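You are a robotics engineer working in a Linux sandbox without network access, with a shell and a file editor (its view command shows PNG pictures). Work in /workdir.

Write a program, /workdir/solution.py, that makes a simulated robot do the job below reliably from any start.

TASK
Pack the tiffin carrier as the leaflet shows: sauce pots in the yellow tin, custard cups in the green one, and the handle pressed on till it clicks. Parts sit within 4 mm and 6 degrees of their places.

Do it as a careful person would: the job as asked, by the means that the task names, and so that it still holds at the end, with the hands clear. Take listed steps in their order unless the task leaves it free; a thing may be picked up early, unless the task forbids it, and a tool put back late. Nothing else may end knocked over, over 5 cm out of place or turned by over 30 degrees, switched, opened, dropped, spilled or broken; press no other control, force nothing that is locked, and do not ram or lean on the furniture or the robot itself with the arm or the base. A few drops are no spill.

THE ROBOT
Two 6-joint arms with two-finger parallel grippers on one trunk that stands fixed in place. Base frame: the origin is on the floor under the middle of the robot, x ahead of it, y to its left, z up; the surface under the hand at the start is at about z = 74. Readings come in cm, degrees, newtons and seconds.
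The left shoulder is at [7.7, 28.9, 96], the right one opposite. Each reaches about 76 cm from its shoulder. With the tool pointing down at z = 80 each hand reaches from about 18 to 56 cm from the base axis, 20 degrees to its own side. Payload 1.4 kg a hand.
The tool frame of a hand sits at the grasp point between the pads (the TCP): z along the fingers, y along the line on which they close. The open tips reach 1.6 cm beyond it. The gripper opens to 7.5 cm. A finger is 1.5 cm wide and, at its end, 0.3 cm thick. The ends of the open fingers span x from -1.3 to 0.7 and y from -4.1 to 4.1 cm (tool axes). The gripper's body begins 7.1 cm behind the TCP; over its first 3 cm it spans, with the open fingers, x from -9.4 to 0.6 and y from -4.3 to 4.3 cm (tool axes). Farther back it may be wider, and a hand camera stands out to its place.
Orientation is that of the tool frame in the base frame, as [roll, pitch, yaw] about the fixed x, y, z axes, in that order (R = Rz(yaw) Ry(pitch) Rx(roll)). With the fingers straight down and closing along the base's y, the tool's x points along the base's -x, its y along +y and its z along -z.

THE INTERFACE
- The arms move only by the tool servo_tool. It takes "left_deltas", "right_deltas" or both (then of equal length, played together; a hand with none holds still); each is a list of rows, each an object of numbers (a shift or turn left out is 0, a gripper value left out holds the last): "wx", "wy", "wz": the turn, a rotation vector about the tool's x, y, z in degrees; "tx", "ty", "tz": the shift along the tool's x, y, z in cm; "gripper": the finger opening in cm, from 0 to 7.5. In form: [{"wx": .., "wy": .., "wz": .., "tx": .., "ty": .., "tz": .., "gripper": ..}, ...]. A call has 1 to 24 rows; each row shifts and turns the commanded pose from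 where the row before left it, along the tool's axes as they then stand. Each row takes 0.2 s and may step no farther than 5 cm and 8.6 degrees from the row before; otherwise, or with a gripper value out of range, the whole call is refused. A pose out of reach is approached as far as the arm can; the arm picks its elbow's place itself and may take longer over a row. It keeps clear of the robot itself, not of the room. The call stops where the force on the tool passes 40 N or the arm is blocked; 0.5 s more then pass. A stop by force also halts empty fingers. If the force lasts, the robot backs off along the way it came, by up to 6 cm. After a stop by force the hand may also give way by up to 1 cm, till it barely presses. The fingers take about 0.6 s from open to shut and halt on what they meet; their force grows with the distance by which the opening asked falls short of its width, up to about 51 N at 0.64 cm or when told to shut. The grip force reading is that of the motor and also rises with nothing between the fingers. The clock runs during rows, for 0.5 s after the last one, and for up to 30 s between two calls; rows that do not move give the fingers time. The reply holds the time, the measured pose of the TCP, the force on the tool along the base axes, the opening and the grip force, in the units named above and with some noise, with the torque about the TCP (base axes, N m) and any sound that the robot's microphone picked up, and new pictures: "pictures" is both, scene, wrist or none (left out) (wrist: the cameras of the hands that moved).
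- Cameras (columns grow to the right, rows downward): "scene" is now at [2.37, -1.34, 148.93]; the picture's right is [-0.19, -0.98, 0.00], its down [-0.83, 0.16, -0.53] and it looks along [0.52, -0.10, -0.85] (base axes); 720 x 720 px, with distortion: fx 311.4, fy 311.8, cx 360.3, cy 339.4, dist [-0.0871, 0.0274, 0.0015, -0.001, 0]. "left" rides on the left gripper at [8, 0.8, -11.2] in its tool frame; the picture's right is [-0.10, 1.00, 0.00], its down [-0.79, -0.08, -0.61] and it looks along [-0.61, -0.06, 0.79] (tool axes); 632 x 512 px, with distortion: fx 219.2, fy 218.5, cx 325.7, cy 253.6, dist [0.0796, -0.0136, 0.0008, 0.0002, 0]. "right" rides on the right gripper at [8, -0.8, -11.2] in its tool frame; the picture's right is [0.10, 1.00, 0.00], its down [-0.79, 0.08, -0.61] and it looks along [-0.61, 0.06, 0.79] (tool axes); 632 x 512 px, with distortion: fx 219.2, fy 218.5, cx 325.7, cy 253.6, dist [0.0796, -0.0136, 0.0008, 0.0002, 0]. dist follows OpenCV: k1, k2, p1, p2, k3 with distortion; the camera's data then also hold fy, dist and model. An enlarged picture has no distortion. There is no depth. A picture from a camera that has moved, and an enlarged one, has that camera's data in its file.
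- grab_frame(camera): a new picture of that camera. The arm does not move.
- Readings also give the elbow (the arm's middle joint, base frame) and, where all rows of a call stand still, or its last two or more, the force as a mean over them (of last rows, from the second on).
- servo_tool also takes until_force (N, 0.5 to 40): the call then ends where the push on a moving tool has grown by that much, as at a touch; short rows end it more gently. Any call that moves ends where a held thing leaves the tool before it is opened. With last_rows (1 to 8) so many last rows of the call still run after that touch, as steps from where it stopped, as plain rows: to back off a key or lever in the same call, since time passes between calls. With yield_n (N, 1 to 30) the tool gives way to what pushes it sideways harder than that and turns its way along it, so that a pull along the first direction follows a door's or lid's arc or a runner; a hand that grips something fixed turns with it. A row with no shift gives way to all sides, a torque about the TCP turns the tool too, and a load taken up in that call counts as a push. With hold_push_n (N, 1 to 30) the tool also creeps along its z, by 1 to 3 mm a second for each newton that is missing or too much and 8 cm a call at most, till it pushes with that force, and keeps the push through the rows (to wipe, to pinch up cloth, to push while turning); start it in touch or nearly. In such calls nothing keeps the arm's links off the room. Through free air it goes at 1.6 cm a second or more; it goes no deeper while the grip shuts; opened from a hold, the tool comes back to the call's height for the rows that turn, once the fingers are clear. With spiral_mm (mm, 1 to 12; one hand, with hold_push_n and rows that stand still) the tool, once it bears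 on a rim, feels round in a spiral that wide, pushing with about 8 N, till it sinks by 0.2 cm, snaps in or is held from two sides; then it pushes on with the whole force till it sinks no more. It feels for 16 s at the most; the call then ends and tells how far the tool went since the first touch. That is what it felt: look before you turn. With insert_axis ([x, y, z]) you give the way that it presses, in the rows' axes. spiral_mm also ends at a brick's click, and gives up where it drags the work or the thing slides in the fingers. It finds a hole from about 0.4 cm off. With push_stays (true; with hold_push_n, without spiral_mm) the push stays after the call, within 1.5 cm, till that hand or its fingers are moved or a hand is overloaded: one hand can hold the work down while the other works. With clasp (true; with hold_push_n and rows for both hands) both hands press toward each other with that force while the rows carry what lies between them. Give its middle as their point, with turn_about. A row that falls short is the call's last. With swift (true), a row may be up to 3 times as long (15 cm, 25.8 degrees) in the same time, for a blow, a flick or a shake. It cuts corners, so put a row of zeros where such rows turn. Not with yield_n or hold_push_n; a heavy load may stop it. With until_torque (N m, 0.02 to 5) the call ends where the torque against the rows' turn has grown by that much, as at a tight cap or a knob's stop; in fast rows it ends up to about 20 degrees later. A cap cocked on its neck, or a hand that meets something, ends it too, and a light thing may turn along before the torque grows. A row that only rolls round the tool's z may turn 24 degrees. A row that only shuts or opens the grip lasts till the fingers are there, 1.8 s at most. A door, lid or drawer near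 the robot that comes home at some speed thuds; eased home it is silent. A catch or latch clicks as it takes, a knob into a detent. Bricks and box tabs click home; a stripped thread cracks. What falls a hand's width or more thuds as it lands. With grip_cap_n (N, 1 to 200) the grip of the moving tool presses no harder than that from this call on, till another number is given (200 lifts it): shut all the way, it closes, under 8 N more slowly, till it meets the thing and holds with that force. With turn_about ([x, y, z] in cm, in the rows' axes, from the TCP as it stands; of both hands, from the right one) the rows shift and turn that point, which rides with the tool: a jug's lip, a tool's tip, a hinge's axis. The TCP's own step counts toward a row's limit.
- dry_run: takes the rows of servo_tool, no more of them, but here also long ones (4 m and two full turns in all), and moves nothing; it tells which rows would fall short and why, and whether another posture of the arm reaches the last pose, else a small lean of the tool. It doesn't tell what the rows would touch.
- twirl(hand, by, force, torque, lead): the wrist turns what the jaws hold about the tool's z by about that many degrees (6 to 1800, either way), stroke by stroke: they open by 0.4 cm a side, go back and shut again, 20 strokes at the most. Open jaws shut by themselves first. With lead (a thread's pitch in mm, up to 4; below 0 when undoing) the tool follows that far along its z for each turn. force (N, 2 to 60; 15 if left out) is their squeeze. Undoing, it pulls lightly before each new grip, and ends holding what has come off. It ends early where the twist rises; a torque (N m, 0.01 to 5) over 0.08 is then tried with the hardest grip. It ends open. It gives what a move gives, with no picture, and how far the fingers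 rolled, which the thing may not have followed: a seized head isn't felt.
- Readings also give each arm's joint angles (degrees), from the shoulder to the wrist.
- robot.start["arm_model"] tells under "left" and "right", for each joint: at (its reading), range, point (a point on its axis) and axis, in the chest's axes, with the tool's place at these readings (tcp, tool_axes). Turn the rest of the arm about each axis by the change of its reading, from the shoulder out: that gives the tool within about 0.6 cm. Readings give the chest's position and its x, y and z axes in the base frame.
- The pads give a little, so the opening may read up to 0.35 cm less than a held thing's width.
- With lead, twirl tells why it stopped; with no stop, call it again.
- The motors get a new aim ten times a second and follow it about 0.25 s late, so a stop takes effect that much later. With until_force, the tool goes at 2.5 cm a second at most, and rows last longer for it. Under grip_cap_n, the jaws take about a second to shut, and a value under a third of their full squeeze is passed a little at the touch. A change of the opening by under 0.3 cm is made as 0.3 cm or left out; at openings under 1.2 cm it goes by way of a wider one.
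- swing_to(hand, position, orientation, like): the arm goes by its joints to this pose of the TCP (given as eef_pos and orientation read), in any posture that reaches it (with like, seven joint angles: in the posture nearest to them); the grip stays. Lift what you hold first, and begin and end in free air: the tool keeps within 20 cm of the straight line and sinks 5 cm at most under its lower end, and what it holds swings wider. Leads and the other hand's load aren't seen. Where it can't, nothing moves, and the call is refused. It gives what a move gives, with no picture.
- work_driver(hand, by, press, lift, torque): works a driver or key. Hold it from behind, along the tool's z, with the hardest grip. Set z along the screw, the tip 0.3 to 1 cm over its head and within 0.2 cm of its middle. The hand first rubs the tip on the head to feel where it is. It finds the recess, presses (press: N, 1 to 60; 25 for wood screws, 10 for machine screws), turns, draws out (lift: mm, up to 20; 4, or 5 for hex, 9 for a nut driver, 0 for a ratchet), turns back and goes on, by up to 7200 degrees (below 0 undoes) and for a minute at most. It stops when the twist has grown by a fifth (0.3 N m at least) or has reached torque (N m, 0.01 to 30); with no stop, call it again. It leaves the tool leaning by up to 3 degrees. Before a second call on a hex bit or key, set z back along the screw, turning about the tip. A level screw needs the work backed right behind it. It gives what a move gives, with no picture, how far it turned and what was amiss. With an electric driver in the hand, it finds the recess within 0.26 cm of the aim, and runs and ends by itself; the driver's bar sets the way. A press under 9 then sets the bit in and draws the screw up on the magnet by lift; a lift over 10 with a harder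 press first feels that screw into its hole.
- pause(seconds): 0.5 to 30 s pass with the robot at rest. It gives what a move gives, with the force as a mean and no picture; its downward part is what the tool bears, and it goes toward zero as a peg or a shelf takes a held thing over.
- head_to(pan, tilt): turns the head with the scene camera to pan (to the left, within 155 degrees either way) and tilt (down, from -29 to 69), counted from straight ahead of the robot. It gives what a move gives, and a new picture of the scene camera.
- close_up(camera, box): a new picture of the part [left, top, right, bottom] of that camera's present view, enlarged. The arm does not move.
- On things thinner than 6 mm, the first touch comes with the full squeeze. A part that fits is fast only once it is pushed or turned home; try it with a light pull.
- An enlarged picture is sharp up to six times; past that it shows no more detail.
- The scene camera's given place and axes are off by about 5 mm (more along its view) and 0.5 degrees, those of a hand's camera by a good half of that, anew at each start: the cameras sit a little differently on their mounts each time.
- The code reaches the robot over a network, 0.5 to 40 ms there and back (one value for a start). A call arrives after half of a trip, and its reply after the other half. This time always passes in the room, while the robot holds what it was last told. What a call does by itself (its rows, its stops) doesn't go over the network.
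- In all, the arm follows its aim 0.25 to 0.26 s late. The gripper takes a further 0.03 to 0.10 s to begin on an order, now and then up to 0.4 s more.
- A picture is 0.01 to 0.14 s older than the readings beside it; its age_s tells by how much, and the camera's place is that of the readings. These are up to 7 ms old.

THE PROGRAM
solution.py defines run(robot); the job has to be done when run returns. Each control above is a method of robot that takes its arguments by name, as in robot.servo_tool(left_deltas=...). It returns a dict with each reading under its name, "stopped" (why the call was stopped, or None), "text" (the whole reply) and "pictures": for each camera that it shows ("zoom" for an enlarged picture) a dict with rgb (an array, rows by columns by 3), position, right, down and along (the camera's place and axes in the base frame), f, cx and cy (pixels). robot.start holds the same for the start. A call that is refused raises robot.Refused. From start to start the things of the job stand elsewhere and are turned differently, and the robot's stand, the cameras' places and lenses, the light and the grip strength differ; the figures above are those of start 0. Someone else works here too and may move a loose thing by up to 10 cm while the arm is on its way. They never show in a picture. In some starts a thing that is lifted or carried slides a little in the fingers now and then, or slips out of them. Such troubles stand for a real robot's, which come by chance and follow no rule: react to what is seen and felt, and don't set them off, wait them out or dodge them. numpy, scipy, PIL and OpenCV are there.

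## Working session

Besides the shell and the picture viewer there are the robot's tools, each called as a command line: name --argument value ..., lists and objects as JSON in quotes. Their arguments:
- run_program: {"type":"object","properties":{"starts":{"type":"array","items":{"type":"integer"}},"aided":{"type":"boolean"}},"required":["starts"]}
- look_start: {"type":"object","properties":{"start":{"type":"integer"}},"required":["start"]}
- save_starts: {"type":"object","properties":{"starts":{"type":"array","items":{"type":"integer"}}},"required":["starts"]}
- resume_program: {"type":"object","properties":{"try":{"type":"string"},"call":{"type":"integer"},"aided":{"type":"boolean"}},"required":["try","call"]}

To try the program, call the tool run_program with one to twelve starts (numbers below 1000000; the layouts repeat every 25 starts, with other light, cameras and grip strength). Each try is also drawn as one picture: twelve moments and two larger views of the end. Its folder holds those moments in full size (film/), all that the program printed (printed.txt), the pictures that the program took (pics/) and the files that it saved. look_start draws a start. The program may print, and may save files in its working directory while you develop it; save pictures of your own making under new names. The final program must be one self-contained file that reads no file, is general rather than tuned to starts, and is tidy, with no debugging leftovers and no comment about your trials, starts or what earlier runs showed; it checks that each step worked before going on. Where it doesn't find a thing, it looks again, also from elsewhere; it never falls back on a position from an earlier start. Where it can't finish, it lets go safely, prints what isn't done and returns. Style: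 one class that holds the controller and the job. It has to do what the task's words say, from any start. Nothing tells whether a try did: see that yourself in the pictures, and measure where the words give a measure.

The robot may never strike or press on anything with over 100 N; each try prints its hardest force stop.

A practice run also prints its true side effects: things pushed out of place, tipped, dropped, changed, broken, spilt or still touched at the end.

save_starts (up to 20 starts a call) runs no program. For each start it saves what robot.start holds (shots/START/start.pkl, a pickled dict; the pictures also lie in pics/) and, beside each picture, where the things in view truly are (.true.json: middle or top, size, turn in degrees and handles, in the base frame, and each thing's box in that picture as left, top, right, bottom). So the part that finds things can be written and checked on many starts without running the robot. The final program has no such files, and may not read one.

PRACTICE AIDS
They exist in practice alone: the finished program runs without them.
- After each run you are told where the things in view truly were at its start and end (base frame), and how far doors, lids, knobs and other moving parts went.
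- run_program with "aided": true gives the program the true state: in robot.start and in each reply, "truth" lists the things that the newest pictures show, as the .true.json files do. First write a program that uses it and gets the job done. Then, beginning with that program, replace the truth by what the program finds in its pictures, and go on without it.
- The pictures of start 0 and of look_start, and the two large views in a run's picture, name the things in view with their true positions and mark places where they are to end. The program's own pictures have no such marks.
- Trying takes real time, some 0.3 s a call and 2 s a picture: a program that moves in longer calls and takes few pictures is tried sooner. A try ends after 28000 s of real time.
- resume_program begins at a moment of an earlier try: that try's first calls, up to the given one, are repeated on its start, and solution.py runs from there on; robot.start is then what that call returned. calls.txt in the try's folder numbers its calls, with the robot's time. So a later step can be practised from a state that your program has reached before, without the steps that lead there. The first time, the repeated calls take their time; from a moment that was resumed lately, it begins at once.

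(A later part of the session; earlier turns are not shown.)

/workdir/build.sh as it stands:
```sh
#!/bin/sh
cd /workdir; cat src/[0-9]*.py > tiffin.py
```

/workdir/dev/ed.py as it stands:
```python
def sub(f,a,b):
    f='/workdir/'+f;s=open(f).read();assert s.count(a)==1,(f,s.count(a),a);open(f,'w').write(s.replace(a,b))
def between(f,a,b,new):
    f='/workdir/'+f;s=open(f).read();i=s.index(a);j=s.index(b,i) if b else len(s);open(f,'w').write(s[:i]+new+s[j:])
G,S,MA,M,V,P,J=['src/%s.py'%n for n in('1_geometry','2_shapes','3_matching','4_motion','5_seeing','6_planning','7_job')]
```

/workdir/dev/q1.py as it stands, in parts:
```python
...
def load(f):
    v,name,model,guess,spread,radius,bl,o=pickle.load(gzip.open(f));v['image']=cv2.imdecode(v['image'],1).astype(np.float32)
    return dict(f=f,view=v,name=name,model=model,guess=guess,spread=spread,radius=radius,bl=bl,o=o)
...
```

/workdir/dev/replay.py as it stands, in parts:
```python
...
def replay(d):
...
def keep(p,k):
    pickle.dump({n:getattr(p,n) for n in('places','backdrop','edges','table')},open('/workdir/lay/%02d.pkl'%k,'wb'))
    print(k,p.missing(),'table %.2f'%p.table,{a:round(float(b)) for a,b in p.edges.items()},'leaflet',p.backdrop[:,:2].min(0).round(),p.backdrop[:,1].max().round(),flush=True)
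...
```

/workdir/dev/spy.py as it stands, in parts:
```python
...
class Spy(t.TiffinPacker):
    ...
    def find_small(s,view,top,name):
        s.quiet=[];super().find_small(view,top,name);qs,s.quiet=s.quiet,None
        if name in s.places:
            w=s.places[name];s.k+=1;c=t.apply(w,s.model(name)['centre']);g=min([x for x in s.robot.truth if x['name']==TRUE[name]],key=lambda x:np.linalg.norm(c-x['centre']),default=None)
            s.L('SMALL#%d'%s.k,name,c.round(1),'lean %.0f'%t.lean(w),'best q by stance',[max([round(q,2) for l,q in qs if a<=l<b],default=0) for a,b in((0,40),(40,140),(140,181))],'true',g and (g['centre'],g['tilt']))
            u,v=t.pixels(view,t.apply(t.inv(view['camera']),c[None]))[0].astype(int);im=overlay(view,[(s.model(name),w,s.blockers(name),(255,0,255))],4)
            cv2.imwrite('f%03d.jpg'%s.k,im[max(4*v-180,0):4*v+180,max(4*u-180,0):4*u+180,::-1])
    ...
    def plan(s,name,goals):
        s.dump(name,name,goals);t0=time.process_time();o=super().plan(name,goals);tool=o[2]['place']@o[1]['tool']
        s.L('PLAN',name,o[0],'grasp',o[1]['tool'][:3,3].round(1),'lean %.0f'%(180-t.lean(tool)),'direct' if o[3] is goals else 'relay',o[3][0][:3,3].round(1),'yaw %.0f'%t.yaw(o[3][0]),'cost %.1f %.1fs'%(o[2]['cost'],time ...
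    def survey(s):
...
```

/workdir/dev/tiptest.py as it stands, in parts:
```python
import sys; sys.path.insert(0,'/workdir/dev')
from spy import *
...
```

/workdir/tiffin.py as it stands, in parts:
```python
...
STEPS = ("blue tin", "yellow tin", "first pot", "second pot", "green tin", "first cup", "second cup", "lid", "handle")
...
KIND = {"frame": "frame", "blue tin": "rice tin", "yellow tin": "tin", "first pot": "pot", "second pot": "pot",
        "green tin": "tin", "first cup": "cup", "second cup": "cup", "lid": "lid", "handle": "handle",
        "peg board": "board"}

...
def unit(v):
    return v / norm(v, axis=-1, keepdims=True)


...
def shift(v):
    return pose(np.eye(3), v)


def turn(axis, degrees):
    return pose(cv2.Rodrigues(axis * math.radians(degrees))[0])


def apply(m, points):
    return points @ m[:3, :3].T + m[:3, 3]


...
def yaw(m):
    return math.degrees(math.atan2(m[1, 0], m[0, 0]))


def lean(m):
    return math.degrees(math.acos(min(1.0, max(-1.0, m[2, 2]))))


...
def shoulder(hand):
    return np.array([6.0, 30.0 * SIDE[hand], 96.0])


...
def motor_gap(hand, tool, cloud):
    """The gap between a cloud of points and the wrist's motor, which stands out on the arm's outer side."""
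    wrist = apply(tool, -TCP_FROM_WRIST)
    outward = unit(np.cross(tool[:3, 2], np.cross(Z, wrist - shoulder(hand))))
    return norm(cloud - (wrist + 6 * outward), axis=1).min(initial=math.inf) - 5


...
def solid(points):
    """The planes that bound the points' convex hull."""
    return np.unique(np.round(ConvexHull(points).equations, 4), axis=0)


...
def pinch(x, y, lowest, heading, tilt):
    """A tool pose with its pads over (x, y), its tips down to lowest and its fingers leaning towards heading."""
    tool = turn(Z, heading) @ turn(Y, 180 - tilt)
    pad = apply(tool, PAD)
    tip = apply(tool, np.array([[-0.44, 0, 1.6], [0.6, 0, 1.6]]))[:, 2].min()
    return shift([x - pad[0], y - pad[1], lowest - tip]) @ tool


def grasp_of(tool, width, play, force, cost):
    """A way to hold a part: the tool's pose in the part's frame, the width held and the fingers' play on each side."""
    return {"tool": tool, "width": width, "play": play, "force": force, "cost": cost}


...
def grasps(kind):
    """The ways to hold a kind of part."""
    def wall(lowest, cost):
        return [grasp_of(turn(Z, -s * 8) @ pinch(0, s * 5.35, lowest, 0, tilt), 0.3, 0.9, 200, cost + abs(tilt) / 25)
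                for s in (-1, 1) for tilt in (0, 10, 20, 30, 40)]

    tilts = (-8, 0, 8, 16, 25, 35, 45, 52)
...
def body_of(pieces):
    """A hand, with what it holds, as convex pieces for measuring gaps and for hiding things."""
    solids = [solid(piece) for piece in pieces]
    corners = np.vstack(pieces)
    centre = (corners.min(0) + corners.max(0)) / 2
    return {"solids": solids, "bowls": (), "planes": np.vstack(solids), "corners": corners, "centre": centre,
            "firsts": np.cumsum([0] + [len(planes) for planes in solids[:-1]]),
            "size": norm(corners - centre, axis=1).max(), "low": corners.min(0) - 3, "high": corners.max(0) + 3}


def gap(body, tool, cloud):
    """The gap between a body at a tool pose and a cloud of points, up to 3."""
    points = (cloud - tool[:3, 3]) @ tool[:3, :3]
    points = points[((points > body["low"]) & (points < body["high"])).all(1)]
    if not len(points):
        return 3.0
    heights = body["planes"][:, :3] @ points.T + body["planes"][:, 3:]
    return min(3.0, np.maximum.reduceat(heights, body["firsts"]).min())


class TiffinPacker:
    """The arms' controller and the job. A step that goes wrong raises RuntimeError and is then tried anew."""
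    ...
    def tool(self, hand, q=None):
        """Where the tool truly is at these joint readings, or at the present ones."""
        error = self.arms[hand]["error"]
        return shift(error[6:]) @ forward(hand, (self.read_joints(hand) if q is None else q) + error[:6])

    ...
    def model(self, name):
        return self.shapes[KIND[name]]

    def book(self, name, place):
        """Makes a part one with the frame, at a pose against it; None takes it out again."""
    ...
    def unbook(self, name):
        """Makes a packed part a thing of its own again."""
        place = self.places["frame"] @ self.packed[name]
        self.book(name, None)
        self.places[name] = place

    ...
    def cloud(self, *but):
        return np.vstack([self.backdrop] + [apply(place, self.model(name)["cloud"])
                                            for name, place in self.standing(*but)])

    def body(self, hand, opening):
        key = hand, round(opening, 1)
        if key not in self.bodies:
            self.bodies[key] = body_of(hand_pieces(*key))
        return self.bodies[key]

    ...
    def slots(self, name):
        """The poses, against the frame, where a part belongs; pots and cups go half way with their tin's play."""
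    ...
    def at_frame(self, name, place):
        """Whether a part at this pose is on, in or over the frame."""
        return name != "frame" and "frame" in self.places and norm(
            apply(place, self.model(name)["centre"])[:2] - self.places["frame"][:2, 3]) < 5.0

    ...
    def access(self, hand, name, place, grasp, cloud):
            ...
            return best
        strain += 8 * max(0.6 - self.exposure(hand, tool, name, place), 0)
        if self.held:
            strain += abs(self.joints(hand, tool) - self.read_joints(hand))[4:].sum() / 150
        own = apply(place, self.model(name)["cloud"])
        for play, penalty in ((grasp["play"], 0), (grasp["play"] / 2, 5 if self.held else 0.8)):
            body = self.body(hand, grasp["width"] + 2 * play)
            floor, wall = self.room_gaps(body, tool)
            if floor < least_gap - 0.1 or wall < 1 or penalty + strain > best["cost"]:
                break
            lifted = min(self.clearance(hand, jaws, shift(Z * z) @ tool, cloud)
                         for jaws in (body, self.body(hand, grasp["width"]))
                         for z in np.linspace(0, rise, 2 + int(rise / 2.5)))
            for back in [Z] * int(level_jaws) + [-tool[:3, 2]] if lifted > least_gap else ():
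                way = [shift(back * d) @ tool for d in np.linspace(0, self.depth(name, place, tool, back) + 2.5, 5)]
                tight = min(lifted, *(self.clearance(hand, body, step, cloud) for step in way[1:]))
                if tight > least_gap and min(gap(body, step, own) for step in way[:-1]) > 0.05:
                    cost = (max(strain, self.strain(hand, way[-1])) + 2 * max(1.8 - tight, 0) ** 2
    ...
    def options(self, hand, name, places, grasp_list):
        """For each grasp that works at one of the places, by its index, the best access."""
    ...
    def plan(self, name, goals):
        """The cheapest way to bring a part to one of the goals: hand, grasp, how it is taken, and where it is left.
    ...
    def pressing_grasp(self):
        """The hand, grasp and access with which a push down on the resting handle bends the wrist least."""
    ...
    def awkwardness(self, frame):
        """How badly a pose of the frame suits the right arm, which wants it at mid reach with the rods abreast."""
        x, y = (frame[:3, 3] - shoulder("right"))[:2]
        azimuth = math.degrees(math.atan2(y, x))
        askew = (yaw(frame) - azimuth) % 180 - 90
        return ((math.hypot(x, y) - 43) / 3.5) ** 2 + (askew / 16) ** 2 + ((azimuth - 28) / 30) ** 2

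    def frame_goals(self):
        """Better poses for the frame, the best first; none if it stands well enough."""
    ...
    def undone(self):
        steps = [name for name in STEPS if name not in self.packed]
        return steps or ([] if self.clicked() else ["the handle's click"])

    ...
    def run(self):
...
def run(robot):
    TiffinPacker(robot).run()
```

```bash
cd /workdir/dev; cat > /tmp/k.py <<'E'
import sys;sys.path.insert(0,'/workdir/dev')
from replay import *
for d,k in (('../runs/041_start83',8),('../runs/041_start85',10)):
    p=replay(d);keep(p,k)
for name in t.KIND:
    rows=[]
    for k in range(19):
        L=pickle.load(open('/workdir/lay/%02d.pkl'%k,'rb'));P=L['places'].get(name)
        if P is None: continue
        c=t.apply(P,p.model(name)['centre']);rows.append([c[0],c[1],c[0]-L['edges']['near'],c[1]-L['edges']['right'],min(np.hypot(*(c-t.shoulder(h))[:2]) for h in t.SIDE)])
    r=np.array(rows);print('%-11s'%name,len(r),'min',r.min(0).round(),'max',r.max(0).round())
for k in range(19):
    L=pickle.load(open('/workdir/lay/%02d.pkl'%k,'rb'));P=L['places']['handle'];B=L['places'].get('peg board',np.eye(4))
    print(k,'handle',t.apply(P,p.model('handle')['centre']).round(1)-[0,0,L['table']],'yaw %.0f'%t.yaw(P),'lean %.0f'%t.lean(P),'x slope %.0f'%np.degrees(np.arcsin(P[2,0])),'board',B[:2,3].round(1),'%.0f'%t.yaw(B))
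E
python3 /tmp/k.py
```

```text
8 [] table 74.98 {'near': 25, 'right': -65, 'left': 54} leaflet [ 72. -31.] 15.0
10 [] table 74.51 {'near': 20, 'right': -60, 'left': 59} leaflet [ 69. -23.] 23.0
frame       19 min [ 33. -18.   9.  54.  34.] max [56.  1. 35. 68. 55.]
blue tin    19 min [30. -1.  9. 63. 25.] max [57. 31. 32. 91. 58.]
yellow tin  19 min [ 27. -10.   5.  59.  22.] max [ 62.  39.  36. 100.  61.]
first pot   19 min [26.  9.  5. 70. 22.] max [ 58.  43.  32. 107.  54.]
second pot  19 min [39. -1. 13. 60. 33.] max [ 64.  46.  40. 106.  59.]
green tin   19 min [ 28. -42.   7.  18.  22.] max [ 44. -10.  18.  55.  40.]
first cup   19 min [ 24. -58.   3.   7.  20.] max [ 67. -10.  41.  52.  68.]
second cup  19 min [ 27. -62.   5.   8.  26.] max [ 65. -21.  39.  49.  64.]
lid         19 min [ 47. -42.  26.  18.  41.] max [63. -4. 37. 60. 59.]
handle      19 min [ 37. -62.  12.  13.  33.] max [63. -3. 41. 57. 62.]
peg board   19 min [ 46. -48.  24.  21.  43.] max [ 65. -26.  39.  33.  60.]
0 handle [ 37.   -41.1    1.27] yaw 148 lean 89 x slope 1 board [ 56.7 -41.5] 0
1 handle [ 49.   -46.2    1.76] yaw -105 lean 84 x slope -6 board [ 52.1 -38.5] 27
2 handle [ 53.7  -49.6    1.77] yaw 159 lean 92 x slope 3 board [ 45.8 -45.5] 21
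3 handle [ 47.7  -61.6    0.91] yaw 91 lean 88 x slope 0 board [ 57.2 -46.4] -0
4 handle [ 60.1  -37.3    1.98] yaw -45 lean 82 x slope 4 board [ 60.1 -43.2] 156
5 handle [ 53.   -49.4    1.14] yaw 177 lean 89 x slope 0 board [ 57.1 -36.8] -0
6 handle [ 42.4  -60.8    1.28] yaw -155 lean 89 x slope 0 board [ 57.  -46.5] -1
7 handle [ 62.9  -47.9    1.64] yaw -61 lean 99 x slope -3 board [ 62.8 -39.2] 142
8 handle [ 57.6  -36.8    2.02] yaw -59 lean 89 x slope -8 board [ 59.  -32.7] 34
9 handle [ 62.4  -41.2    1.71] yaw -81 lean 91 x slope 3 board [ 53.7 -48.4] -1
10 handle [ 56.1  -22.     1.79] yaw 36 lean 85 x slope -6 board [ 52.6 -26.2] 153
11 handle [56.5 -3.3  1.2] yaw 4 lean 87 x slope -0 board [ 52.7 -31.3] 0
12 handle [ 63.1  -42.1    1.92] yaw -142 lean 87 x slope -6 board [ 61.2 -35.5] 146
13 handle [ 42.4  -41.5    0.92] yaw 45 lean 88 x slope -0 board [ 52.  -26.9] -0
14 handle [ 39.3  -57.9    0.96] yaw 89 lean 88 x slope -0 board [ 51.9 -46.2] -0
15 handle [ 58.3  -42.     1.36] yaw -145 lean 88 x slope 1 board [ 50.5 -38.1] 26
16 handle [ 55.1  -45.3    1.19] yaw -62 lean 88 x slope -0 board [ 64.6 -41.7] 173
17 handle [ 62.8  -54.     1.93] yaw -80 lean 110 x slope -0 board [ 62.9 -44.8] 153
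18 handle [ 55.9  -45.3    1.67] yaw 54 lean 102 x slope 3 board [ 58.5 -39. ] 155
```

```bash
cd /workdir/dev; cat > cover.py <<'E'
"""Runs the planner alone over real and made-up layouts."""
import os;os.environ['OMP_NUM_THREADS']='1';os.environ['OPENBLAS_NUM_THREADS']='1'
from dbg import *
import glob
from scipy.spatial import cKDTree
from scipy.spatial.transform import Rotation
START=pickle.load(open('/workdir/shots/4/start.pkl','rb'))
LAY=[pickle.load(open(f,'rb')) for f in sorted(glob.glob('/workdir/lay/*.pkl'))]
RANGE={'frame':(31,57,-20,4,57),'blue tin':(27,64,-6,36,62),'yellow tin':(27,64,-12,42,63),'green tin':(27,60,-46,-8,60),'lid':(40,65,-44,0,62),
 'first pot':(24,67,-2,48,66),'second pot':(24,67,-2,48,66),'first cup':(24,68,-64,-8,68),'second cup':(24,68,-64,-8,68),'handle':(36,65,-63,-2,63),'peg board':(45,66,-50,-24,65)}
def packer(L):
    class R: start=START;Refused=KeyError
    p=t.TiffinPacker(R);p.reply=dict(p.reply);p.__dict__.update({k:(dict(v) if isinstance(v,dict) else v) for k,v in L.items()})
    return p
def made(seed):
    if seed<len(LAY): return packer(LAY[seed])
    r=np.random.default_rng(seed);p=packer(LAY[r.integers(len(LAY))]);p.places={};H=LAY[r.integers(len(LAY))]
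    up=t.shift([0,0,p.table-H['table']]);hp,bp=up@H['places']['handle'],up@H['places']['peg board']
    pair=np.linalg.norm((hp-bp)[:2,3])<15
    def ok(name,P,gapmin):
        x0,x1,y0,y1,far=RANGE[name];c=t.apply(P,p.model(name)['centre']);pts=t.apply(P,p.model(name)['cloud'])[:,:2]
        if not(x0<c[0]<x1 and y0<c[1]<y1) or min(np.hypot(*(c-t.shoulder(h))[:2]) for h in t.SIDE)>far: return False
        if pts[:,0].min()<p.edges['near']+1 or pts[:,1].min()<p.edges['right']+3 or pts[:,1].max()>p.edges['left']-3: return False
        return cKDTree(p.cloud()[:,:2]).query(pts)[0].min()>gapmin and all(np.linalg.norm((P-Q)[:2,3])>6 for Q in p.places.values())
    def rnd(name,P):
        x0,x1,y0,y1,far=RANGE[name];c=t.apply(P,p.model(name)['centre'])*[1,1,0]
        return t.shift([r.uniform(x0,x1),r.uniform(y0,y1),0])@t.turn(t.Z,r.uniform(0,360))@t.shift(-c)
    while True:
        M=rnd('handle',hp)
        if ok('handle',M@hp,1) and (not pair or ok('peg board',M@bp,1)): break
    p.places['handle']=M@hp
    if pair: p.places['peg board']=M@bp
    for name in t.KIND:
        while name not in p.places:
            P=t.shift([0,0,p.table]);P=rnd(name,P)@P
            if ok(name,P,r.uniform(1,3)): p.places[name]=P
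    return p
def play(p,only=None):
    notes=[];fails=0
    while len(p.packed)<9:
        name=p.undone()[0]
        if only and name not in only:
            p.book(name,p.slots(name)[0]);continue
        goals=[] if p.packed else p.frame_goals()
        if goals: name,goals='frame',goals[:1]
        else: goals=[p.places['frame']@s for s in p.slots(name)]
        t0=time.process_time()
        try: hand,grasp,way,g=p.plan(name,goals)
        except RuntimeError as e:
            fails+=1
            if fails>3:
                c=t.apply(p.places[name],p.model(name)['centre']);notes.append('FAIL %s %s yaw %.0f take %d'%(name,c[:2].round(),t.yaw(p.places[name]),sum(len(p.options(h,name,[p.places[name]],dict(enumerate(t.grasps(t.KIND[name]))))) for h in t.SIDE)))
                fails=0;p.daring=0
                if name=='frame': p.frame_goals=lambda:[]
                else: p.book(name,p.slots(name)[0])
            continue
        dt=time.process_time()-t0
        if fails: notes.append('dare %s %.1f'%(name,p.daring))
        if way['cost']>6: notes.append('hard %s %.0f'%(name,way['cost']))
        if dt>20: notes.append('slow %s %.0f'%(name,dt))
        fails=0;del p.places[name]
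        p.places[name]=p.options(hand,name,g,{0:grasp})[0]['place']
        if p.at_frame(name,p.places[name]): p.book(name,t.inv(p.places['frame'])@p.places[name]);p.daring=0
        elif [a[0] for a in p.attempts].count(name)>3:
            notes.append('LOOP '+name)
            if name=='frame': p.frame_goals=lambda:[]
            else: p.book(name,p.slots(name)[0])
    p.unbook('handle')
    try: p.pressing_grasp()
    except RuntimeError: notes.append('FAIL press')
    return notes
def one(seed):
    t0=time.time();p=made(seed);n=play(p);return seed,len(p.attempts),round(time.time()-t0),n
if __name__=='__main__':
    import multiprocessing as mp
    seeds=range(int(sys.argv[1]),int(sys.argv[2])) if len(sys.argv)==3 else map(int,sys.argv[2:])
    with mp.Pool(2) as pool:
        for o in pool.imap(one,seeds): print(*o,flush=True)
E
timeout 570 python3 cover.py 0 40
```

```text
0 14 29 []
1 14 39 ['hard handle 6']
2 14 42 []
3 16 46 []
4 13 33 ['hard handle 6']
5 15 39 ['hard yellow tin 9']
6 15 50 []
7 14 35 []
8 14 40 ['dare handle 0.2', 'hard handle 10']
9 14 31 []
10 12 36 []
11 12 30 []
12 13 37 []
13 13 61 ['dare handle 0.4']
14 14 33 []
15 12 26 []
16 15 35 []
17 15 54 ['hard yellow tin 8', 'dare handle 0.4']
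18 11 39 ['hard yellow tin 13', 'dare handle 0.4']
19 16 50 ['hard yellow tin 7']
20 15 48 []
21 14 49 ['dare handle 0.2', 'hard handle 12']
22 13 33 []
23 13 48 ['dare handle 0.4']
24 12 28 []
25 12 24 []
26 13 30 []
27 11 36 ['dare yellow tin 0.4', 'hard yellow tin 12']
28 12 30 []
```

```bash
cd /workdir/dev; cat > /tmp/why.py <<'E'
import sys;sys.path.insert(0,'/workdir/dev')
from cover import *
import cProfile,pstats
for k in map(int,sys.argv[1:]):
    p=made(k);g=p.frame_goals()
    if g: p.places['frame']=g[0]
    for n in t.STEPS[:-1]: p.book(n,p.slots(n)[0])
    G=dict(enumerate(t.grasps('handle')));P=p.places['handle']
    print('layout',k,'grip z %.2f'%(t.apply(P,t.Z*t.GRIP_Z)[2]-p.table),'lean %.0f'%t.lean(P))
    for p.daring in (0,.2,.4):
        tk={h:p.options(h,'handle',[P],G) for h in t.SIDE};lv={h:p.options(h,'handle',[p.places['frame']@p.slots('handle')[0]],G) for h in t.SIDE}
        d=lambda i:'%.0f/%.0f'%(np.degrees(np.arctan2(G[i]['tool'][2,1],G[i]['tool'][1,1]))%360,(G[i]['cost']-0)*25)
        print(' daring',p.daring,'take',{h:[(i,round(w['cost'],1)) for i,w in o.items()] for h,o in tk.items()},'\n     leave',{h:[(i,round(w['cost'],1)) for i,w in o.items()] for h,o in lv.items()})
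print([(i,roll,tilt) for i,(roll,tilt) in enumerate([(roll, tilt) for size in (0, 30, 60, 70, 80, 90, 105, 120) for roll in {-size, size} for tilt in (0, 15, 30, 45)])])
E
python3 /tmp/why.py 13 17 18 8 | sed 's/np.float64//g; s/[()]//g'; cat > /tmp/prof.py <<'E'
import sys;sys.path.insert(0,'/workdir/dev')
from cover import *
import cProfile,pstats
cProfile.run('one(3)','/tmp/p.out');pstats.Stats('/tmp/p.out').sort_stats('cumtime').print_stats(28)
E
python3 /tmp/prof.py | cut -c1-150 | tail -32
```

```text
layout 13 grip z 0.99 lean 88
 daring 0 take {'left': [], 'right': [28, 2.0, 29, 2.4, 30, 2.9, 32, 2.7, 33, 4.1, 36, 2.3, 40, 1.4, 41, 1.8, 42, 2.3]} 
     leave {'left': [1, 0.4, 2, 0.6, 3, 0.9, 5, 2.0, 6, 1.2, 7, 1.6, 9, 1.1, 10, 1.2, 11, 1.5, 14, 3.1, 15, 3.4, 18, 3.1, 19, 3.1, 27, 4.5], 'right': [4, 0.5, 5, 0.9, 6, 1.7, 8, 0.5, 9, 0.9, 10, 1.7, 12, 1.2, 13, 1.7, 14, 2.5, 16, 1.2, 17, 1.7, 18, 2.5, 20, 2.0, 21, 2.6, 22, 3.2, 24, 2.0, 25, 2.6, 26, 3.2]}
 daring 0.2 take {'left': [], 'right': [28, 2.0, 29, 2.4, 30, 2.9, 32, 2.7, 33, 4.1, 36, 2.3, 40, 1.4, 41, 1.8, 42, 2.3]} 
     leave {'left': [1, 0.4, 2, 0.6, 3, 0.9, 5, 2.0, 6, 1.2, 7, 1.6, 9, 1.1, 10, 1.2, 11, 1.5, 14, 3.1, 15, 3.4, 18, 3.1, 19, 3.1, 27, 4.5], 'right': [4, 0.5, 5, 0.9, 6, 1.7, 8, 0.5, 9, 0.9, 10, 1.7, 12, 1.2, 13, 1.7, 14, 2.5, 16, 1.2, 17, 1.7, 18, 2.5, 20, 2.0, 21, 2.6, 22, 3.2, 24, 2.0, 25, 2.6, 26, 3.2]}
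 daring 0.4 take {'left': [], 'right': [20, 3.2, 21, 3.6, 24, 3.6, 25, 5.2, 28, 2.0, 29, 2.4, 30, 2.9, 32, 2.7, 33, 4.1, 36, 2.3, 40, 1.4, 41, 1.8, 42, 2.3, 44, 4.6, 48, 3.4, 49, 3.7, 50, 4.2, 51, 4.8]} 
     leave {'left': [1, 0.4, 2, 0.6, 3, 0.9, 5, 2.0, 6, 1.2, 7, 1.6, 9, 1.1, 10, 1.2, 11, 1.5, 14, 3.1, 15, 3.4, 18, 3.1, 19, 3.1, 27, 4.5], 'right': [4, 0.5, 5, 0.9, 6, 1.7, 8, 0.5, 9, 0.9, 10, 1.7, 12, 1.2, 13, 1.7, 14, 2.5, 16, 1.2, 17, 1.7, 18, 2.5, 20, 2.0, 21, 2.6, 22, 3.2, 24, 2.0, 25, 2.6, 26, 3.2]}
layout 17 grip z 1.29 lean 110
 daring 0 take {'left': [], 'right': [51, 5.4]} 
     leave {'left': [3, 1.0, 7, 2.8, 10, 1.2, 11, 1.3, 15, 15.5, 17, 10.6, 18, 2.1, 19, 2.0, 25, 3.8, 26, 2.7, 27, 2.4, 34, 3.5, 35, 2.5, 38, 4.2, 39, 2.8], 'right': [4, 0.5, 5, 0.9, 6, 1.7, 8, 0.5, 9, 0.9, 10, 1.7, 12, 1.3, 13, 1.8, 14, 2.6, 16, 1.3, 17, 1.8, 18, 2.6, 20, 2.0, 21, 2.7, 22, 3.3, 24, 2.0, 25, 2.7, 26, 3.3]}
 daring 0.2 take {'left': [], 'right': [41, 6.3, 42, 3.0, 43, 9.2, 51, 5.4]} 
     leave {'left': [3, 1.0, 7, 2.8, 10, 1.2, 11, 1.3, 15, 15.5, 17, 10.6, 18, 2.1, 19, 2.0, 25, 3.8, 26, 2.7, 27, 2.4, 34, 3.5, 35, 2.5, 38, 4.2, 39, 2.8], 'right': [4, 0.5, 5, 0.9, 6, 1.7, 8, 0.5, 9, 0.9, 10, 1.7, 12, 1.3, 13, 1.8, 14, 2.6, 16, 1.3, 17, 1.8, 18, 2.6, 20, 2.0, 21, 2.7, 22, 3.3, 24, 2.0, 25, 2.7, 26, 3.3]}
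 daring 0.4 take {'left': [], 'right': [29, 3.6, 30, 4.0, 31, 12.9, 41, 6.3, 42, 3.0, 43, 9.2, 51, 5.4]} 
     leave {'left': [3, 1.0, 7, 2.8, 10, 1.2, 11, 1.3, 15, 15.5, 17, 10.6, 18, 2.1, 19, 2.0, 25, 3.8, 26, 2.7, 27, 2.4, 34, 3.5, 35, 2.5, 38, 4.2, 39, 2.8], 'right': [4, 0.5, 5, 0.9, 6, 1.7, 8, 0.5, 9, 0.9, 10, 1.7, 12, 1.3, 13, 1.8, 14, 2.6, 16, 1.3, 17, 1.8, 18, 2.6, 20, 2.0, 21, 2.7, 22, 3.3, 24, 2.0, 25, 2.7, 26, 3.3]}
layout 18 grip z 1.22 lean 102
 daring 0 take {'left': [], 'right': [44, 4.1, 49, 6.3, 50, 2.4, 51, 2.6]} 
     leave {'left': [1, 1.6, 2, 0.6, 3, 0.9, 5, 0.8, 6, 1.1, 7, 1.4, 10, 1.3, 11, 1.7, 13, 2.4, 14, 2.7, 15, 2.4, 19, 3.9, 21, 3.7, 22, 3.9, 23, 3.3, 31, 4.3, 43, 5.8], 'right': [4, 0.6, 5, 1.9, 8, 0.5, 9, 0.8, 10, 1.3, 11, 2.2, 12, 1.4, 13, 2.4, 16, 1.1, 17, 1.6, 18, 2.3, 19, 3.0, 20, 2.2, 21, 2.7, 24, 1.7, 25, 2.3, 26, 3.2, 27, 4.0, 29, 3.5, 32, 2.3]}
 daring 0.2 take {'left': [], 'right': [44, 4.1, 49, 6.3, 50, 2.4, 51, 2.6, 52, 3.3, 53, 3.6, 56, 3.4, 57, 4.2]} 
     leave {'left': [1, 1.6, 2, 0.6, 3, 0.9, 5, 0.8, 6, 1.1, 7, 1.4, 10, 1.3, 11, 1.7, 13, 2.4, 14, 2.7, 15, 2.4, 19, 3.9, 21, 3.7, 22, 3.9, 23, 3.3, 31, 4.3, 43, 5.8], 'right': [4, 0.6, 5, 1.9, 8, 0.5, 9, 0.8, 10, 1.3, 11, 2.2, 12, 1.4, 13, 2.4, 16, 1.1, 17, 1.6, 18, 2.3, 19, 3.0, 20, 2.2, 21, 2.7, 24, 1.7, 25, 2.3, 26, 3.2, 27, 4.0, 29, 3.5, 32, 2.3]}
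 daring 0.4 take {'left': [], 'right': [44, 4.1, 49, 6.3, 50, 2.4, 51, 2.6, 52, 3.3, 53, 3.6, 56, 3.4, 57, 4.2]} 
     leave {'left': [1, 1.6, 2, 0.6, 3, 0.9, 5, 0.8, 6, 1.1, 7, 1.4, 10, 1.3, 11, 1.7, 13, 2.4, 14, 2.7, 15, 2.4, 19, 3.9, 21, 3.7, 22, 3.9, 23, 3.3, 31, 4.3, 43, 5.8], 'right': [4, 0.6, 5, 1.9, 8, 0.5, 9, 0.8, 10, 1.3, 11, 2.2, 12, 1.4, 13, 2.4, 16, 1.1, 17, 1.6, 18, 2.3, 19, 3.0, 20, 2.2, 21, 2.7, 24, 1.7, 25, 2.3, 26, 3.2, 27, 4.0, 29, 3.5, 32, 2.3]}
layout 8 grip z 2.04 lean 89
 daring 0 take {'left': [], 'right': [29, 7.1, 30, 7.5, 42, 5.5, 43, 7.1]} 
     leave {'left': [2, 1.5, 3, 0.9, 7, 1.7, 10, 1.1, 11, 1.4, 15, 3.6, 17, 7.8, 18, 2.4, 19, 2.2, 25, 6.4, 26, 3.4, 27, 2.8, 35, 3.2, 39, 3.7], 'right': [4, 0.5, 5, 0.9, 6, 1.7, 8, 0.5, 9, 0.9, 10, 1.7, 12, 1.3, 13, 1.8, 14, 2.6, 16, 1.3, 17, 1.8, 18, 2.6, 20, 2.1, 21, 2.7, 22, 3.3, 24, 2.1, 25, 2.7, 26, 3.3]}
 daring 0.2 take {'left': [], 'right': [20, 10.9, 21, 10.0, 22, 9.8, 23, 11.0, 29, 7.1, 30, 7.5, 31, 9.7, 42, 5.5, 43, 7.1, 51, 11.5]} 
     leave {'left': [2, 1.5, 3, 0.9, 7, 1.7, 10, 1.1, 11, 1.4, 15, 3.6, 17, 7.8, 18, 2.4, 19, 2.2, 25, 6.4, 26, 3.4, 27, 2.8, 35, 3.2, 39, 3.7], 'right': [4, 0.5, 5, 0.9, 6, 1.7, 8, 0.5, 9, 0.9, 10, 1.7, 12, 1.3, 13, 1.8, 14, 2.6, 16, 1.3, 17, 1.8, 18, 2.6, 20, 2.1, 21, 2.7, 22, 3.3, 24, 2.1, 25, 2.7, 26, 3.3]}
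 daring 0.4 take {'left': [], 'right': [12, 12.0, 13, 12.2, 14, 11.6, 15, 12.1, 20, 10.9, 21, 10.0, 22, 9.8, 23, 11.0, 29, 7.1, 30, 7.5, 31, 9.7, 42, 5.5, 43, 7.1, 51, 11.5]} 
     leave {'left': [2, 1.5, 3, 0.9, 7, 1.7, 10, 1.1, 11, 1.4, 15, 3.6, 17, 7.8, 18, 2.4, 19, 2.2, 25, 6.4, 26, 3.4, 27, 2.8, 35, 3.2, 39, 3.7], 'right': [4, 0.5, 5, 0.9, 6, 1.7, 8, 0.5, 9, 0.9, 10, 1.7, 12, 1.3, 13, 1.8, 14, 2.6, 16, 1.3, 17, 1.8, 18, 2.6, 20, 2.1, 21, 2.7, 22, 3.3, 24, 2.1, 25, 2.7, 26, 3.3]}
[0, 0, 0, 1, 0, 15, 2, 0, 30, 3, 0, 45, 4, -30, 0, 5, -30, 15, 6, -30, 30, 7, -30, 45, 8, 30, 0, 9, 30, 15, 10, 30, 30, 11, 30, 45, 12, -60, 0, 13, -60, 15, 14, -60, 30, 15, -60, 45, 16, 60, 0, 17, 60, 15, 18, 60, 30, 19, 60, 45, 20, -70, 0, 21, -70, 15, 22, -70, 30, 23, -70, 45, 24, 70, 0, 25, 70, 15, 26, 70, 30, 27, 70, 45, 28, -80, 0, 29, -80, 15, 30, -80, 30, 31, -80, 45, 32, 80, 0, 33, 80, 15, 34, 80, 30, 35, 80, 45, 36, 90, 0, 37, 90, 15, 38, 90, 30, 39, 90, 45, 40, -90, 0, 41, -90, 15, 42, -90, 30, 43, -90, 45, 44, 105, 0, 45, 105, 15, 46, 105, 30, 47, 105, 45, 48, -105, 0, 49, -105, 15, 50, -105, 30, 51, -105, 45, 52, -120, 0, 53, -120, 15, 54, -120, 30, 55, -120, 45, 56, 120, 0, 57, 120, 15, 58, 120, 30, 59, 120, 45]

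   ncalls  tottime  percall  cumtime  percall filename:lineno(function)
        1    0.000    0.000   57.018   57.018 {built-in method builtins.exec}
        1    0.001    0.001   57.018   57.018 <string>:1(<module>)
        1    0.000    0.000   57.017   57.017 /workdir/dev/cover.py:72(one)
        1    0.002    0.002   56.977   56.977 /workdir/dev/cover.py:38(play)
245807/8273    0.108    0.000   55.767    0.007 {built-in method builtins.min}
      303    0.008    0.000   55.735    0.184 /workdir/tiffin.py:1320(options)
    23461    0.061    0.000   55.680    0.002 /workdir/tiffin.py:1324(<genexpr>)
    19142    0.402    0.000   55.546    0.003 /workdir/tiffin.py:1288(access)
       15    0.006    0.000   54.332    3.622 /workdir/tiffin.py:1343(plan)
    93108    0.141    0.000   41.137    0.000 /workdir/tiffin.py:793(clearance)
    61704    0.254    0.000   27.104    0.000 /workdir/tiffin.py:1307(<genexpr>)
   135050    9.820    0.000   25.336    0.000 /workdir/tiffin.py:599(gap)
    93108    2.815    0.000   19.003    0.000 /workdir/tiffin.py:138(motor_gap)
    49110    0.026    0.000   14.936    0.000 /workdir/tiffin.py:1312(<genexpr>)
   856056   13.506    0.000   13.506    0.000 {method 'reduce' of 'numpy.ufunc' objects}
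    93080    8.968    0.000    8.968    0.000 {method 'reduceat' of 'numpy.ufunc' objects}
   172540    0.092    0.000    6.326    0.000 {method 'all' of 'numpy.ndarray' objects}
    56427    0.320    0.000    6.108    0.000 /workdir/tiffin.py:1276(strain)
136928/101738    0.047    0.000    4.556    0.000 {built-in method builtins.max}
    62676    0.137    0.000    4.516    0.000 /workdir/tiffin.py:1295(<genexpr>)
    27508    0.448    0.000    2.944    0.000 /workdir/tiffin.py:802(own_gap)
    48490    0.026    0.000    2.849    0.000 /workdir/tiffin.py:1313(<genexpr>)
    56445    0.272    0.000    2.724    0.000 /workdir/tiffin.py:651(joints)
```

```bash
cd /workdir; cat > /tmp/e1.py <<'E'
import sys;sys.path.insert(0,'/workdir/dev')
from ed import *
sub(G,'''    return norm(cloud - (wrist + 6 * outward), axis=1).min(initial=math.inf) - 5
''','''    offsets = cloud - (wrist + 6 * outward)
    return math.sqrt(np.einsum("ij,ij->i", offsets, offsets).min(initial=math.inf)) - 5
''')
sub(M,'''    points = (cloud - tool[:3, 3]) @ tool[:3, :3]
    points = points[((points > body["low"]) & (points < body["high"])).all(1)]
    if not len(points):
        return 3.0
    heights = body["planes"][:, :3] @ points.T + body["planes"][:, 3:]
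    return min(3.0, np.maximum.reduceat(heights, body["firsts"]).min())
''','''    points, least = tool[:3, :3].T @ cloud.T - (tool[:3, 3] @ tool[:3, :3])[:, None], 3.0
    points = points[:, ((points > body["low"][:, None]) & (points < body["high"][:, None])).all(0)]
    for planes in body["solids"] if points.size else ():
        least = min(least, (planes[:, :3] @ points + planes[:, 3:]).max(0).min())
    return least
''')
sub(M,'''    solids = [solid(piece) for piece in pieces]
    corners = np.vstack(pieces)
    centre = (corners.min(0) + corners.max(0)) / 2
    return {"solids": solids, "bowls": (), "planes": np.vstack(solids), "corners": corners, "centre": centre,
            "firsts": np.cumsum([0] + [len(planes) for planes in solids[:-1]]),
''','''    corners = np.vstack(pieces)
    centre = (corners.min(0) + corners.max(0)) / 2
    return {"solids": [solid(piece) for piece in pieces], "bowls": (), "corners": corners, "centre": centre,
''')
E
python3 /tmp/e1.py; ./build.sh; python3 /tmp/prof.py | cut -c1-150 | tail -32 | head -20; grep -h "PLAN handle" runs/04[123]*/log.txt | awk '{$1="";$2="";print}' | sed 's/relay.*/relay/; s/direct.*cost/direct cost/'
```

```text
   ncalls  tottime  percall  cumtime  percall filename:lineno(function)
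        1    0.000    0.000   39.145   39.145 {built-in method builtins.exec}
        1    0.001    0.001   39.145   39.145 <string>:1(<module>)
        1    0.000    0.000   39.144   39.144 /workdir/dev/cover.py:72(one)
        1    0.001    0.001   39.103   39.103 /workdir/dev/cover.py:38(play)
1244289/14919    0.238    0.000   38.280    0.003 {built-in method builtins.min}
      303    0.007    0.000   38.254    0.126 /workdir/tiffin.py:1318(options)
    23461    0.059    0.000   38.202    0.002 /workdir/tiffin.py:1322(<genexpr>)
    19142    0.369    0.000   38.058    0.002 /workdir/tiffin.py:1286(access)
       15    0.004    0.000   37.414    2.494 /workdir/tiffin.py:1341(plan)
    93364    0.105    0.000   22.856    0.000 /workdir/tiffin.py:791(clearance)
    62100    0.222    0.000   15.171    0.000 /workdir/tiffin.py:1305(<genexpr>)
    93364    2.791    0.000   13.800    0.000 /workdir/tiffin.py:138(motor_gap)
   135258    8.681    0.000   13.419    0.000 /workdir/tiffin.py:598(gap)
    48990    0.025    0.000    8.506    0.000 /workdir/tiffin.py:1310(<genexpr>)
    56415    0.295    0.000    5.753    0.000 /workdir/tiffin.py:1274(strain)
137010/101664    0.044    0.000    4.394    0.000 {built-in method builtins.max}
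  PLAN handle right grasp [-0.2 1. 4.9] lean 7 direct cost 4.3 6.4s
  PLAN handle right grasp [-0.5 -1.1 5.1] lean 33 direct cost 4.0 4.1s
  PLAN handle right grasp [-0.4 -1.1 5.1] lean 23 direct cost 1.6 0.9s
  PLAN handle right grasp [-0.5 -1.1 4.8] lean 30 relay
  PLAN handle left grasp [-0.5 -1.1 4.9] lean 30 direct cost 1.3 0.5s
  PLAN handle right grasp [-0.4 1.1 5.1] lean 31 direct cost 1.8 0.3s
  PLAN handle right grasp [-0.2 1. 5.1] lean 20 direct cost 4.3 0.4s
  PLAN handle right grasp [-0.2 1. 5.1] lean 22 direct cost 1.7 0.4s
  PLAN handle right grasp [-0.5 1.1 4.9] lean 24 direct cost 3.4 3.9s
  PLAN handle right grasp [-0.4 1. 5.3] lean 31 direct cost 2.2 0.4s
  PLAN handle right grasp [-0.5 -1.1 5.1] lean 40 direct cost 4.5 3.4s
  PLAN handle right grasp [-0.5 -1.1 4.8] lean 30 relay
  PLAN handle left grasp [-0.5 -1.1 4.9] lean 30 direct cost 1.5 0.7s
  PLAN handle right grasp [-0.4 1.1 5.1] lean 22 direct cost 4.1 3.4s
  PLAN handle right grasp [-0.2 -1. 4.8] lean 1 relay
  PLAN handle left grasp [-0.7 -1. 4.8] lean 45 direct cost 1.8 1.7s
  PLAN handle right grasp [-0.2 -1. 4.9] lean 8 direct cost 0.7 0.5s
  PLAN handle right grasp [-0.2 -1. 4.9] lean 7 direct cost 5.0 8.5s
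  PLAN handle right grasp [-0.5 -1.1 5.1] lean 34 direct cost 4.0 5.9s
  PLAN handle right grasp [-0.4 -1.1 5.1] lean 23 direct cost 2.2 2.1s
  PLAN handle right grasp [-0.4 -1.1 4.9] lean 17 relay
  PLAN handle right grasp [-0.2 -1. 5.1] lean 14 direct cost 0.7 0.6s
  PLAN handle right grasp [-0.2 1. 5.1] lean 22 direct cost 1.8 0.5s
  PLAN handle right grasp [-0.2 -1. 5.1] lean 18 direct cost 0.8 0.4s
  PLAN handle right grasp [-0.2 -1. 4.9] lean 7 direct cost 4.2 6.5s
  PLAN handle right grasp [-0.5 -1.1 5.1] lean 34 direct cost 3.8 6.1s
  PLAN handle right grasp [-0.4 1.1 5.1] lean 22 direct cost 3.9 2.5s
  PLAN handle right grasp [-0.4 -1.1 5.1] lean 23 direct cost 1.3 0.5s
  PLAN handle right grasp [-0.4 1.1 5.1] lean 31 direct cost 1.7 0.4s
  PLAN handle right grasp [-0.4 1.1 5.1] lean 22 direct cost 2.0 0.4s
  PLAN handle right grasp [-0.4 -1.1 5.1] lean 27 direct cost 4.9 2.6s
```

```bash
cd /workdir; cat > /tmp/e1.py <<'E'
import sys;sys.path.insert(0,'/workdir/dev')
from ed import *
sub(G,'''    outward = unit(np.cross(tool[:3, 2], np.cross(Z, wrist - shoulder(hand))))
    offsets = cloud - (wrist + 6 * outward)
''','''    reach = wrist - shoulder(hand)
    offsets = cloud - (wrist + 6 * unit(Z * (reach @ tool[:3, 2]) - reach * tool[2, 2]))
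''')
sub(S,'''        return [grasp_of(turn(Z, -s * 8) @ pinch(0, s * 5.35, lowest, 0, tilt), 0.3, 0.9, 200, cost + abs(tilt) / 25)
                for s in (-1, 1) for tilt in (0, 10, 20, 30, 40)]
''','''        return [grasp_of(turn(Z, -s * (8 + angle)) @ pinch(0, s * 5.35, lowest, 0, tilt), 0.3, 0.9, 200,
                         cost + tilt / 25 + abs(angle) / 25)
                for s in (-1, 1) for angle in (0, 25, 50, -35, -60) for tilt in (0, 10, 20, 30, 40)]
''')
sub(P,'''            if floor < least_gap - 0.1 or wall < 1 or penalty + strain > best["cost"]:
''','''            if floor < least_gap - (0.45 if name == "handle" else 0.1) or wall < 1 or penalty + strain > best["cost"]:
''')
E
python3 /tmp/e1.py; ./build.sh; awk 'length>120' tiffin.py; cd dev; nohup python3 cover.py 0 160 > /tmp/cov1.txt 2>&1 &
sleep 560; cat /tmp/cov1.txt
```

```text
0 14 18 []
1 14 25 ['hard handle 6']
2 14 31 []
3 16 41 []
4 13 27 ['hard handle 6']
5 13 24 []
6 15 34 []
7 14 29 []
8 15 35 []
9 14 26 []
10 12 28 []
11 12 21 []
12 13 32 []
13 13 33 []
14 14 22 []
15 11 18 []
16 14 22 []
17 15 41 []
18 11 23 []
19 13 27 []
20 15 36 []
21 14 35 ['dare handle 0.2', 'hard handle 12']
22 12 27 []
23 13 27 []
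24 12 18 []
25 12 16 []
26 12 19 []
27 12 36 []
28 12 20 []
29 14 39 []
30 10 26 ['hard handle 7']
31 14 38 []
32 13 25 []
33 15 41 []
34 13 30 []
35 16 33 []
36 12 29 []
37 12 26 []
```

```bash
sleep 575; tail -n +39 /tmp/cov1.txt | grep -v '\[\]'; wc -l /tmp/cov1.txt
```

```text
51 14 40 ['dare handle 0.4']
54 11 19 ['hard handle 6']
61 16 47 ['dare handle 0.2', 'hard handle 12']
62 16 40 ['hard handle 6']
63 12 33 ['hard handle 7']
74 /tmp/cov1.txt
```

```bash
sleep 575; tail -n +39 /tmp/cov1.txt | grep -v '\[\]'; wc -l /tmp/cov1.txt
```

```text
51 14 40 ['dare handle 0.4']
54 11 19 ['hard handle 6']
61 16 47 ['dare handle 0.2', 'hard handle 12']
62 16 40 ['hard handle 6']
63 12 33 ['hard handle 7']
75 12 29 ['hard handle 7']
94 15 34 ['dare handle 0.4', 'hard handle 12']
101 13 44 ['dare handle 0.4']
107 16 55 ['dare handle 0.2', 'hard handle 9']
110 /tmp/cov1.txt
```

```bash
sleep 575; tail -n +39 /tmp/cov1.txt | grep -v '\[\]'; wc -l /tmp/cov1.txt
```

```text
51 14 40 ['dare handle 0.4']
54 11 19 ['hard handle 6']
61 16 47 ['dare handle 0.2', 'hard handle 12']
62 16 40 ['hard handle 6']
63 12 33 ['hard handle 7']
75 12 29 ['hard handle 7']
94 15 34 ['dare handle 0.4', 'hard handle 12']
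101 13 44 ['dare handle 0.4']
107 16 55 ['dare handle 0.2', 'hard handle 9']
124 12 27 ['hard second cup 8', 'hard handle 8']
127 14 43 ['hard handle 7']
128 11 27 ['hard handle 7']
130 14 27 ['hard handle 7']
132 12 23 ['hard handle 7']
137 13 31 ['dare handle 0.4', 'hard handle 7']
140 13 33 ['hard handle 7']
145 12 34 ['FAIL press']
149 /tmp/cov1.txt
```

```bash
cd /workdir/dev; sleep 120; tail -n +150 /tmp/cov1.txt | grep -v '\[\]'; python3 /tmp/why.py 21 51 61 94 101 107 137 | sed 's/np.float64//g; s/[()]//g' | grep -v leave | cut -c1-200; cat > /tmp/w2.py <<'E'
import sys;sys.path.insert(0,'/workdir/dev')
from cover import *
p=made(145);print({n:(P[:2,3].round(),round(t.yaw(P))) for n,P in p.places.items()},p.awkwardness(p.places['frame']),len(p.frame_goals()))
print(play(p),p.places['frame'][:3,3],t.yaw(p.places['frame']),p.attempts)
E
python3 /tmp/w2.py
```

```text
152 13 23 ['hard handle 7']
157 11 23 ['hard handle 7']
layout 21 grip z 1.04 lean 88
 daring 0 take {'left': [], 'right': []} 
 daring 0.2 take {'left': [], 'right': [41, 12.5]} 
 daring 0.4 take {'left': [], 'right': [41, 12.5, 49, 16.2, 56, 8.1]} 
layout 51 grip z 1.29 lean 110
 daring 0 take {'left': [], 'right': [52, 2.2, 53, 3.2, 56, 2.8, 57, 2.4]} 
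 daring 0.2 take {'left': [], 'right': [52, 2.2, 53, 3.2, 56, 2.8, 57, 2.4]} 
 daring 0.4 take {'left': [], 'right': [52, 2.2, 53, 3.2, 56, 2.8, 57, 2.4]} 
layout 61 grip z 1.31 lean 99
 daring 0 take {'left': [], 'right': [56, 3.2, 57, 4.1]} 
 daring 0.2 take {'left': [], 'right': [44, 11.7, 56, 3.2, 57, 4.1]} 
 daring 0.4 take {'left': [], 'right': [44, 11.7, 56, 3.2, 57, 4.1]} 
layout 94 grip z 2.28 lean 82
 daring 0 take {'left': [], 'right': []} 
 daring 0.2 take {'left': [], 'right': []} 
 daring 0.4 take {'left': [], 'right': [4, 12.2, 5, 11.7]} 
layout 101 grip z 1.29 lean 110
 daring 0 take {'left': [], 'right': [52, 12.2, 53, 4.6, 56, 3.9, 57, 9.3]} 
 daring 0.2 take {'left': [], 'right': [52, 12.2, 53, 4.6, 56, 3.9, 57, 9.3]} 
 daring 0.4 take {'left': [], 'right': [52, 12.2, 53, 4.6, 56, 3.9, 57, 9.3]} 
layout 107 grip z 1.98 lean 87
 daring 0 take {'left': [], 'right': [56, 4.2]} 
 daring 0.2 take {'left': [], 'right': [44, 8.6, 56, 4.2, 57, 9.7]} 
 daring 0.4 take {'left': [], 'right': [44, 8.6, 56, 4.2, 57, 9.7]} 
layout 137 grip z 1.23 lean 88
 daring 0 take {'left': [], 'right': []} 
 daring 0.2 take {'left': [], 'right': [53, 7.9, 56, 6.6]} 
 daring 0.4 take {'left': [], 'right': [53, 7.9, 56, 6.6]} 
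[0, 0, 0, 1, 0, 15, 2, 0, 30, 3, 0, 45, 4, -30, 0, 5, -30, 15, 6, -30, 30, 7, -30, 45, 8, 30, 0, 9, 30, 15, 10, 30, 30, 11, 30, 45, 12, -60, 0, 13, -60, 15, 14, -60, 30, 15, -60, 45, 16, 60, 0, 17, 60
{'handle': (array([41., -9.]), 80), 'frame': (array([53.,  0.]), -52), 'blue tin': (array([42., 33.]), 10), 'yellow tin': (array([30.,  3.]), 31), 'first pot': (array([29., 28.]), 83), 'second pot': (array([51., 12.]), 106), 'green tin': (array([ 29., -23.]), -44), 'first cup': (array([ 55., -54.]), 157), 'second cup': (array([ 52., -16.]), 91), 'lid': (array([ 43., -32.]), -57), 'peg board': (array([ 47., -47.]), -108)} 13.663967744442923 0
['FAIL press'] [53.06  0.13 73.49] -52.08674602896334 [('blue tin', 'left', 4), ('yellow tin', 'right', 54), ('first pot', 'left', 5), ('second pot', 'left', 1), ('second pot', 'right', 6), ('green tin', 'right', 51), ('green tin', 'right', 54), ('first cup', 'right', 4), ('first cup', 'left', 5), ('second cup', 'right', 6), ('lid', 'right', 5), ('handle', 'right', 42)]
```

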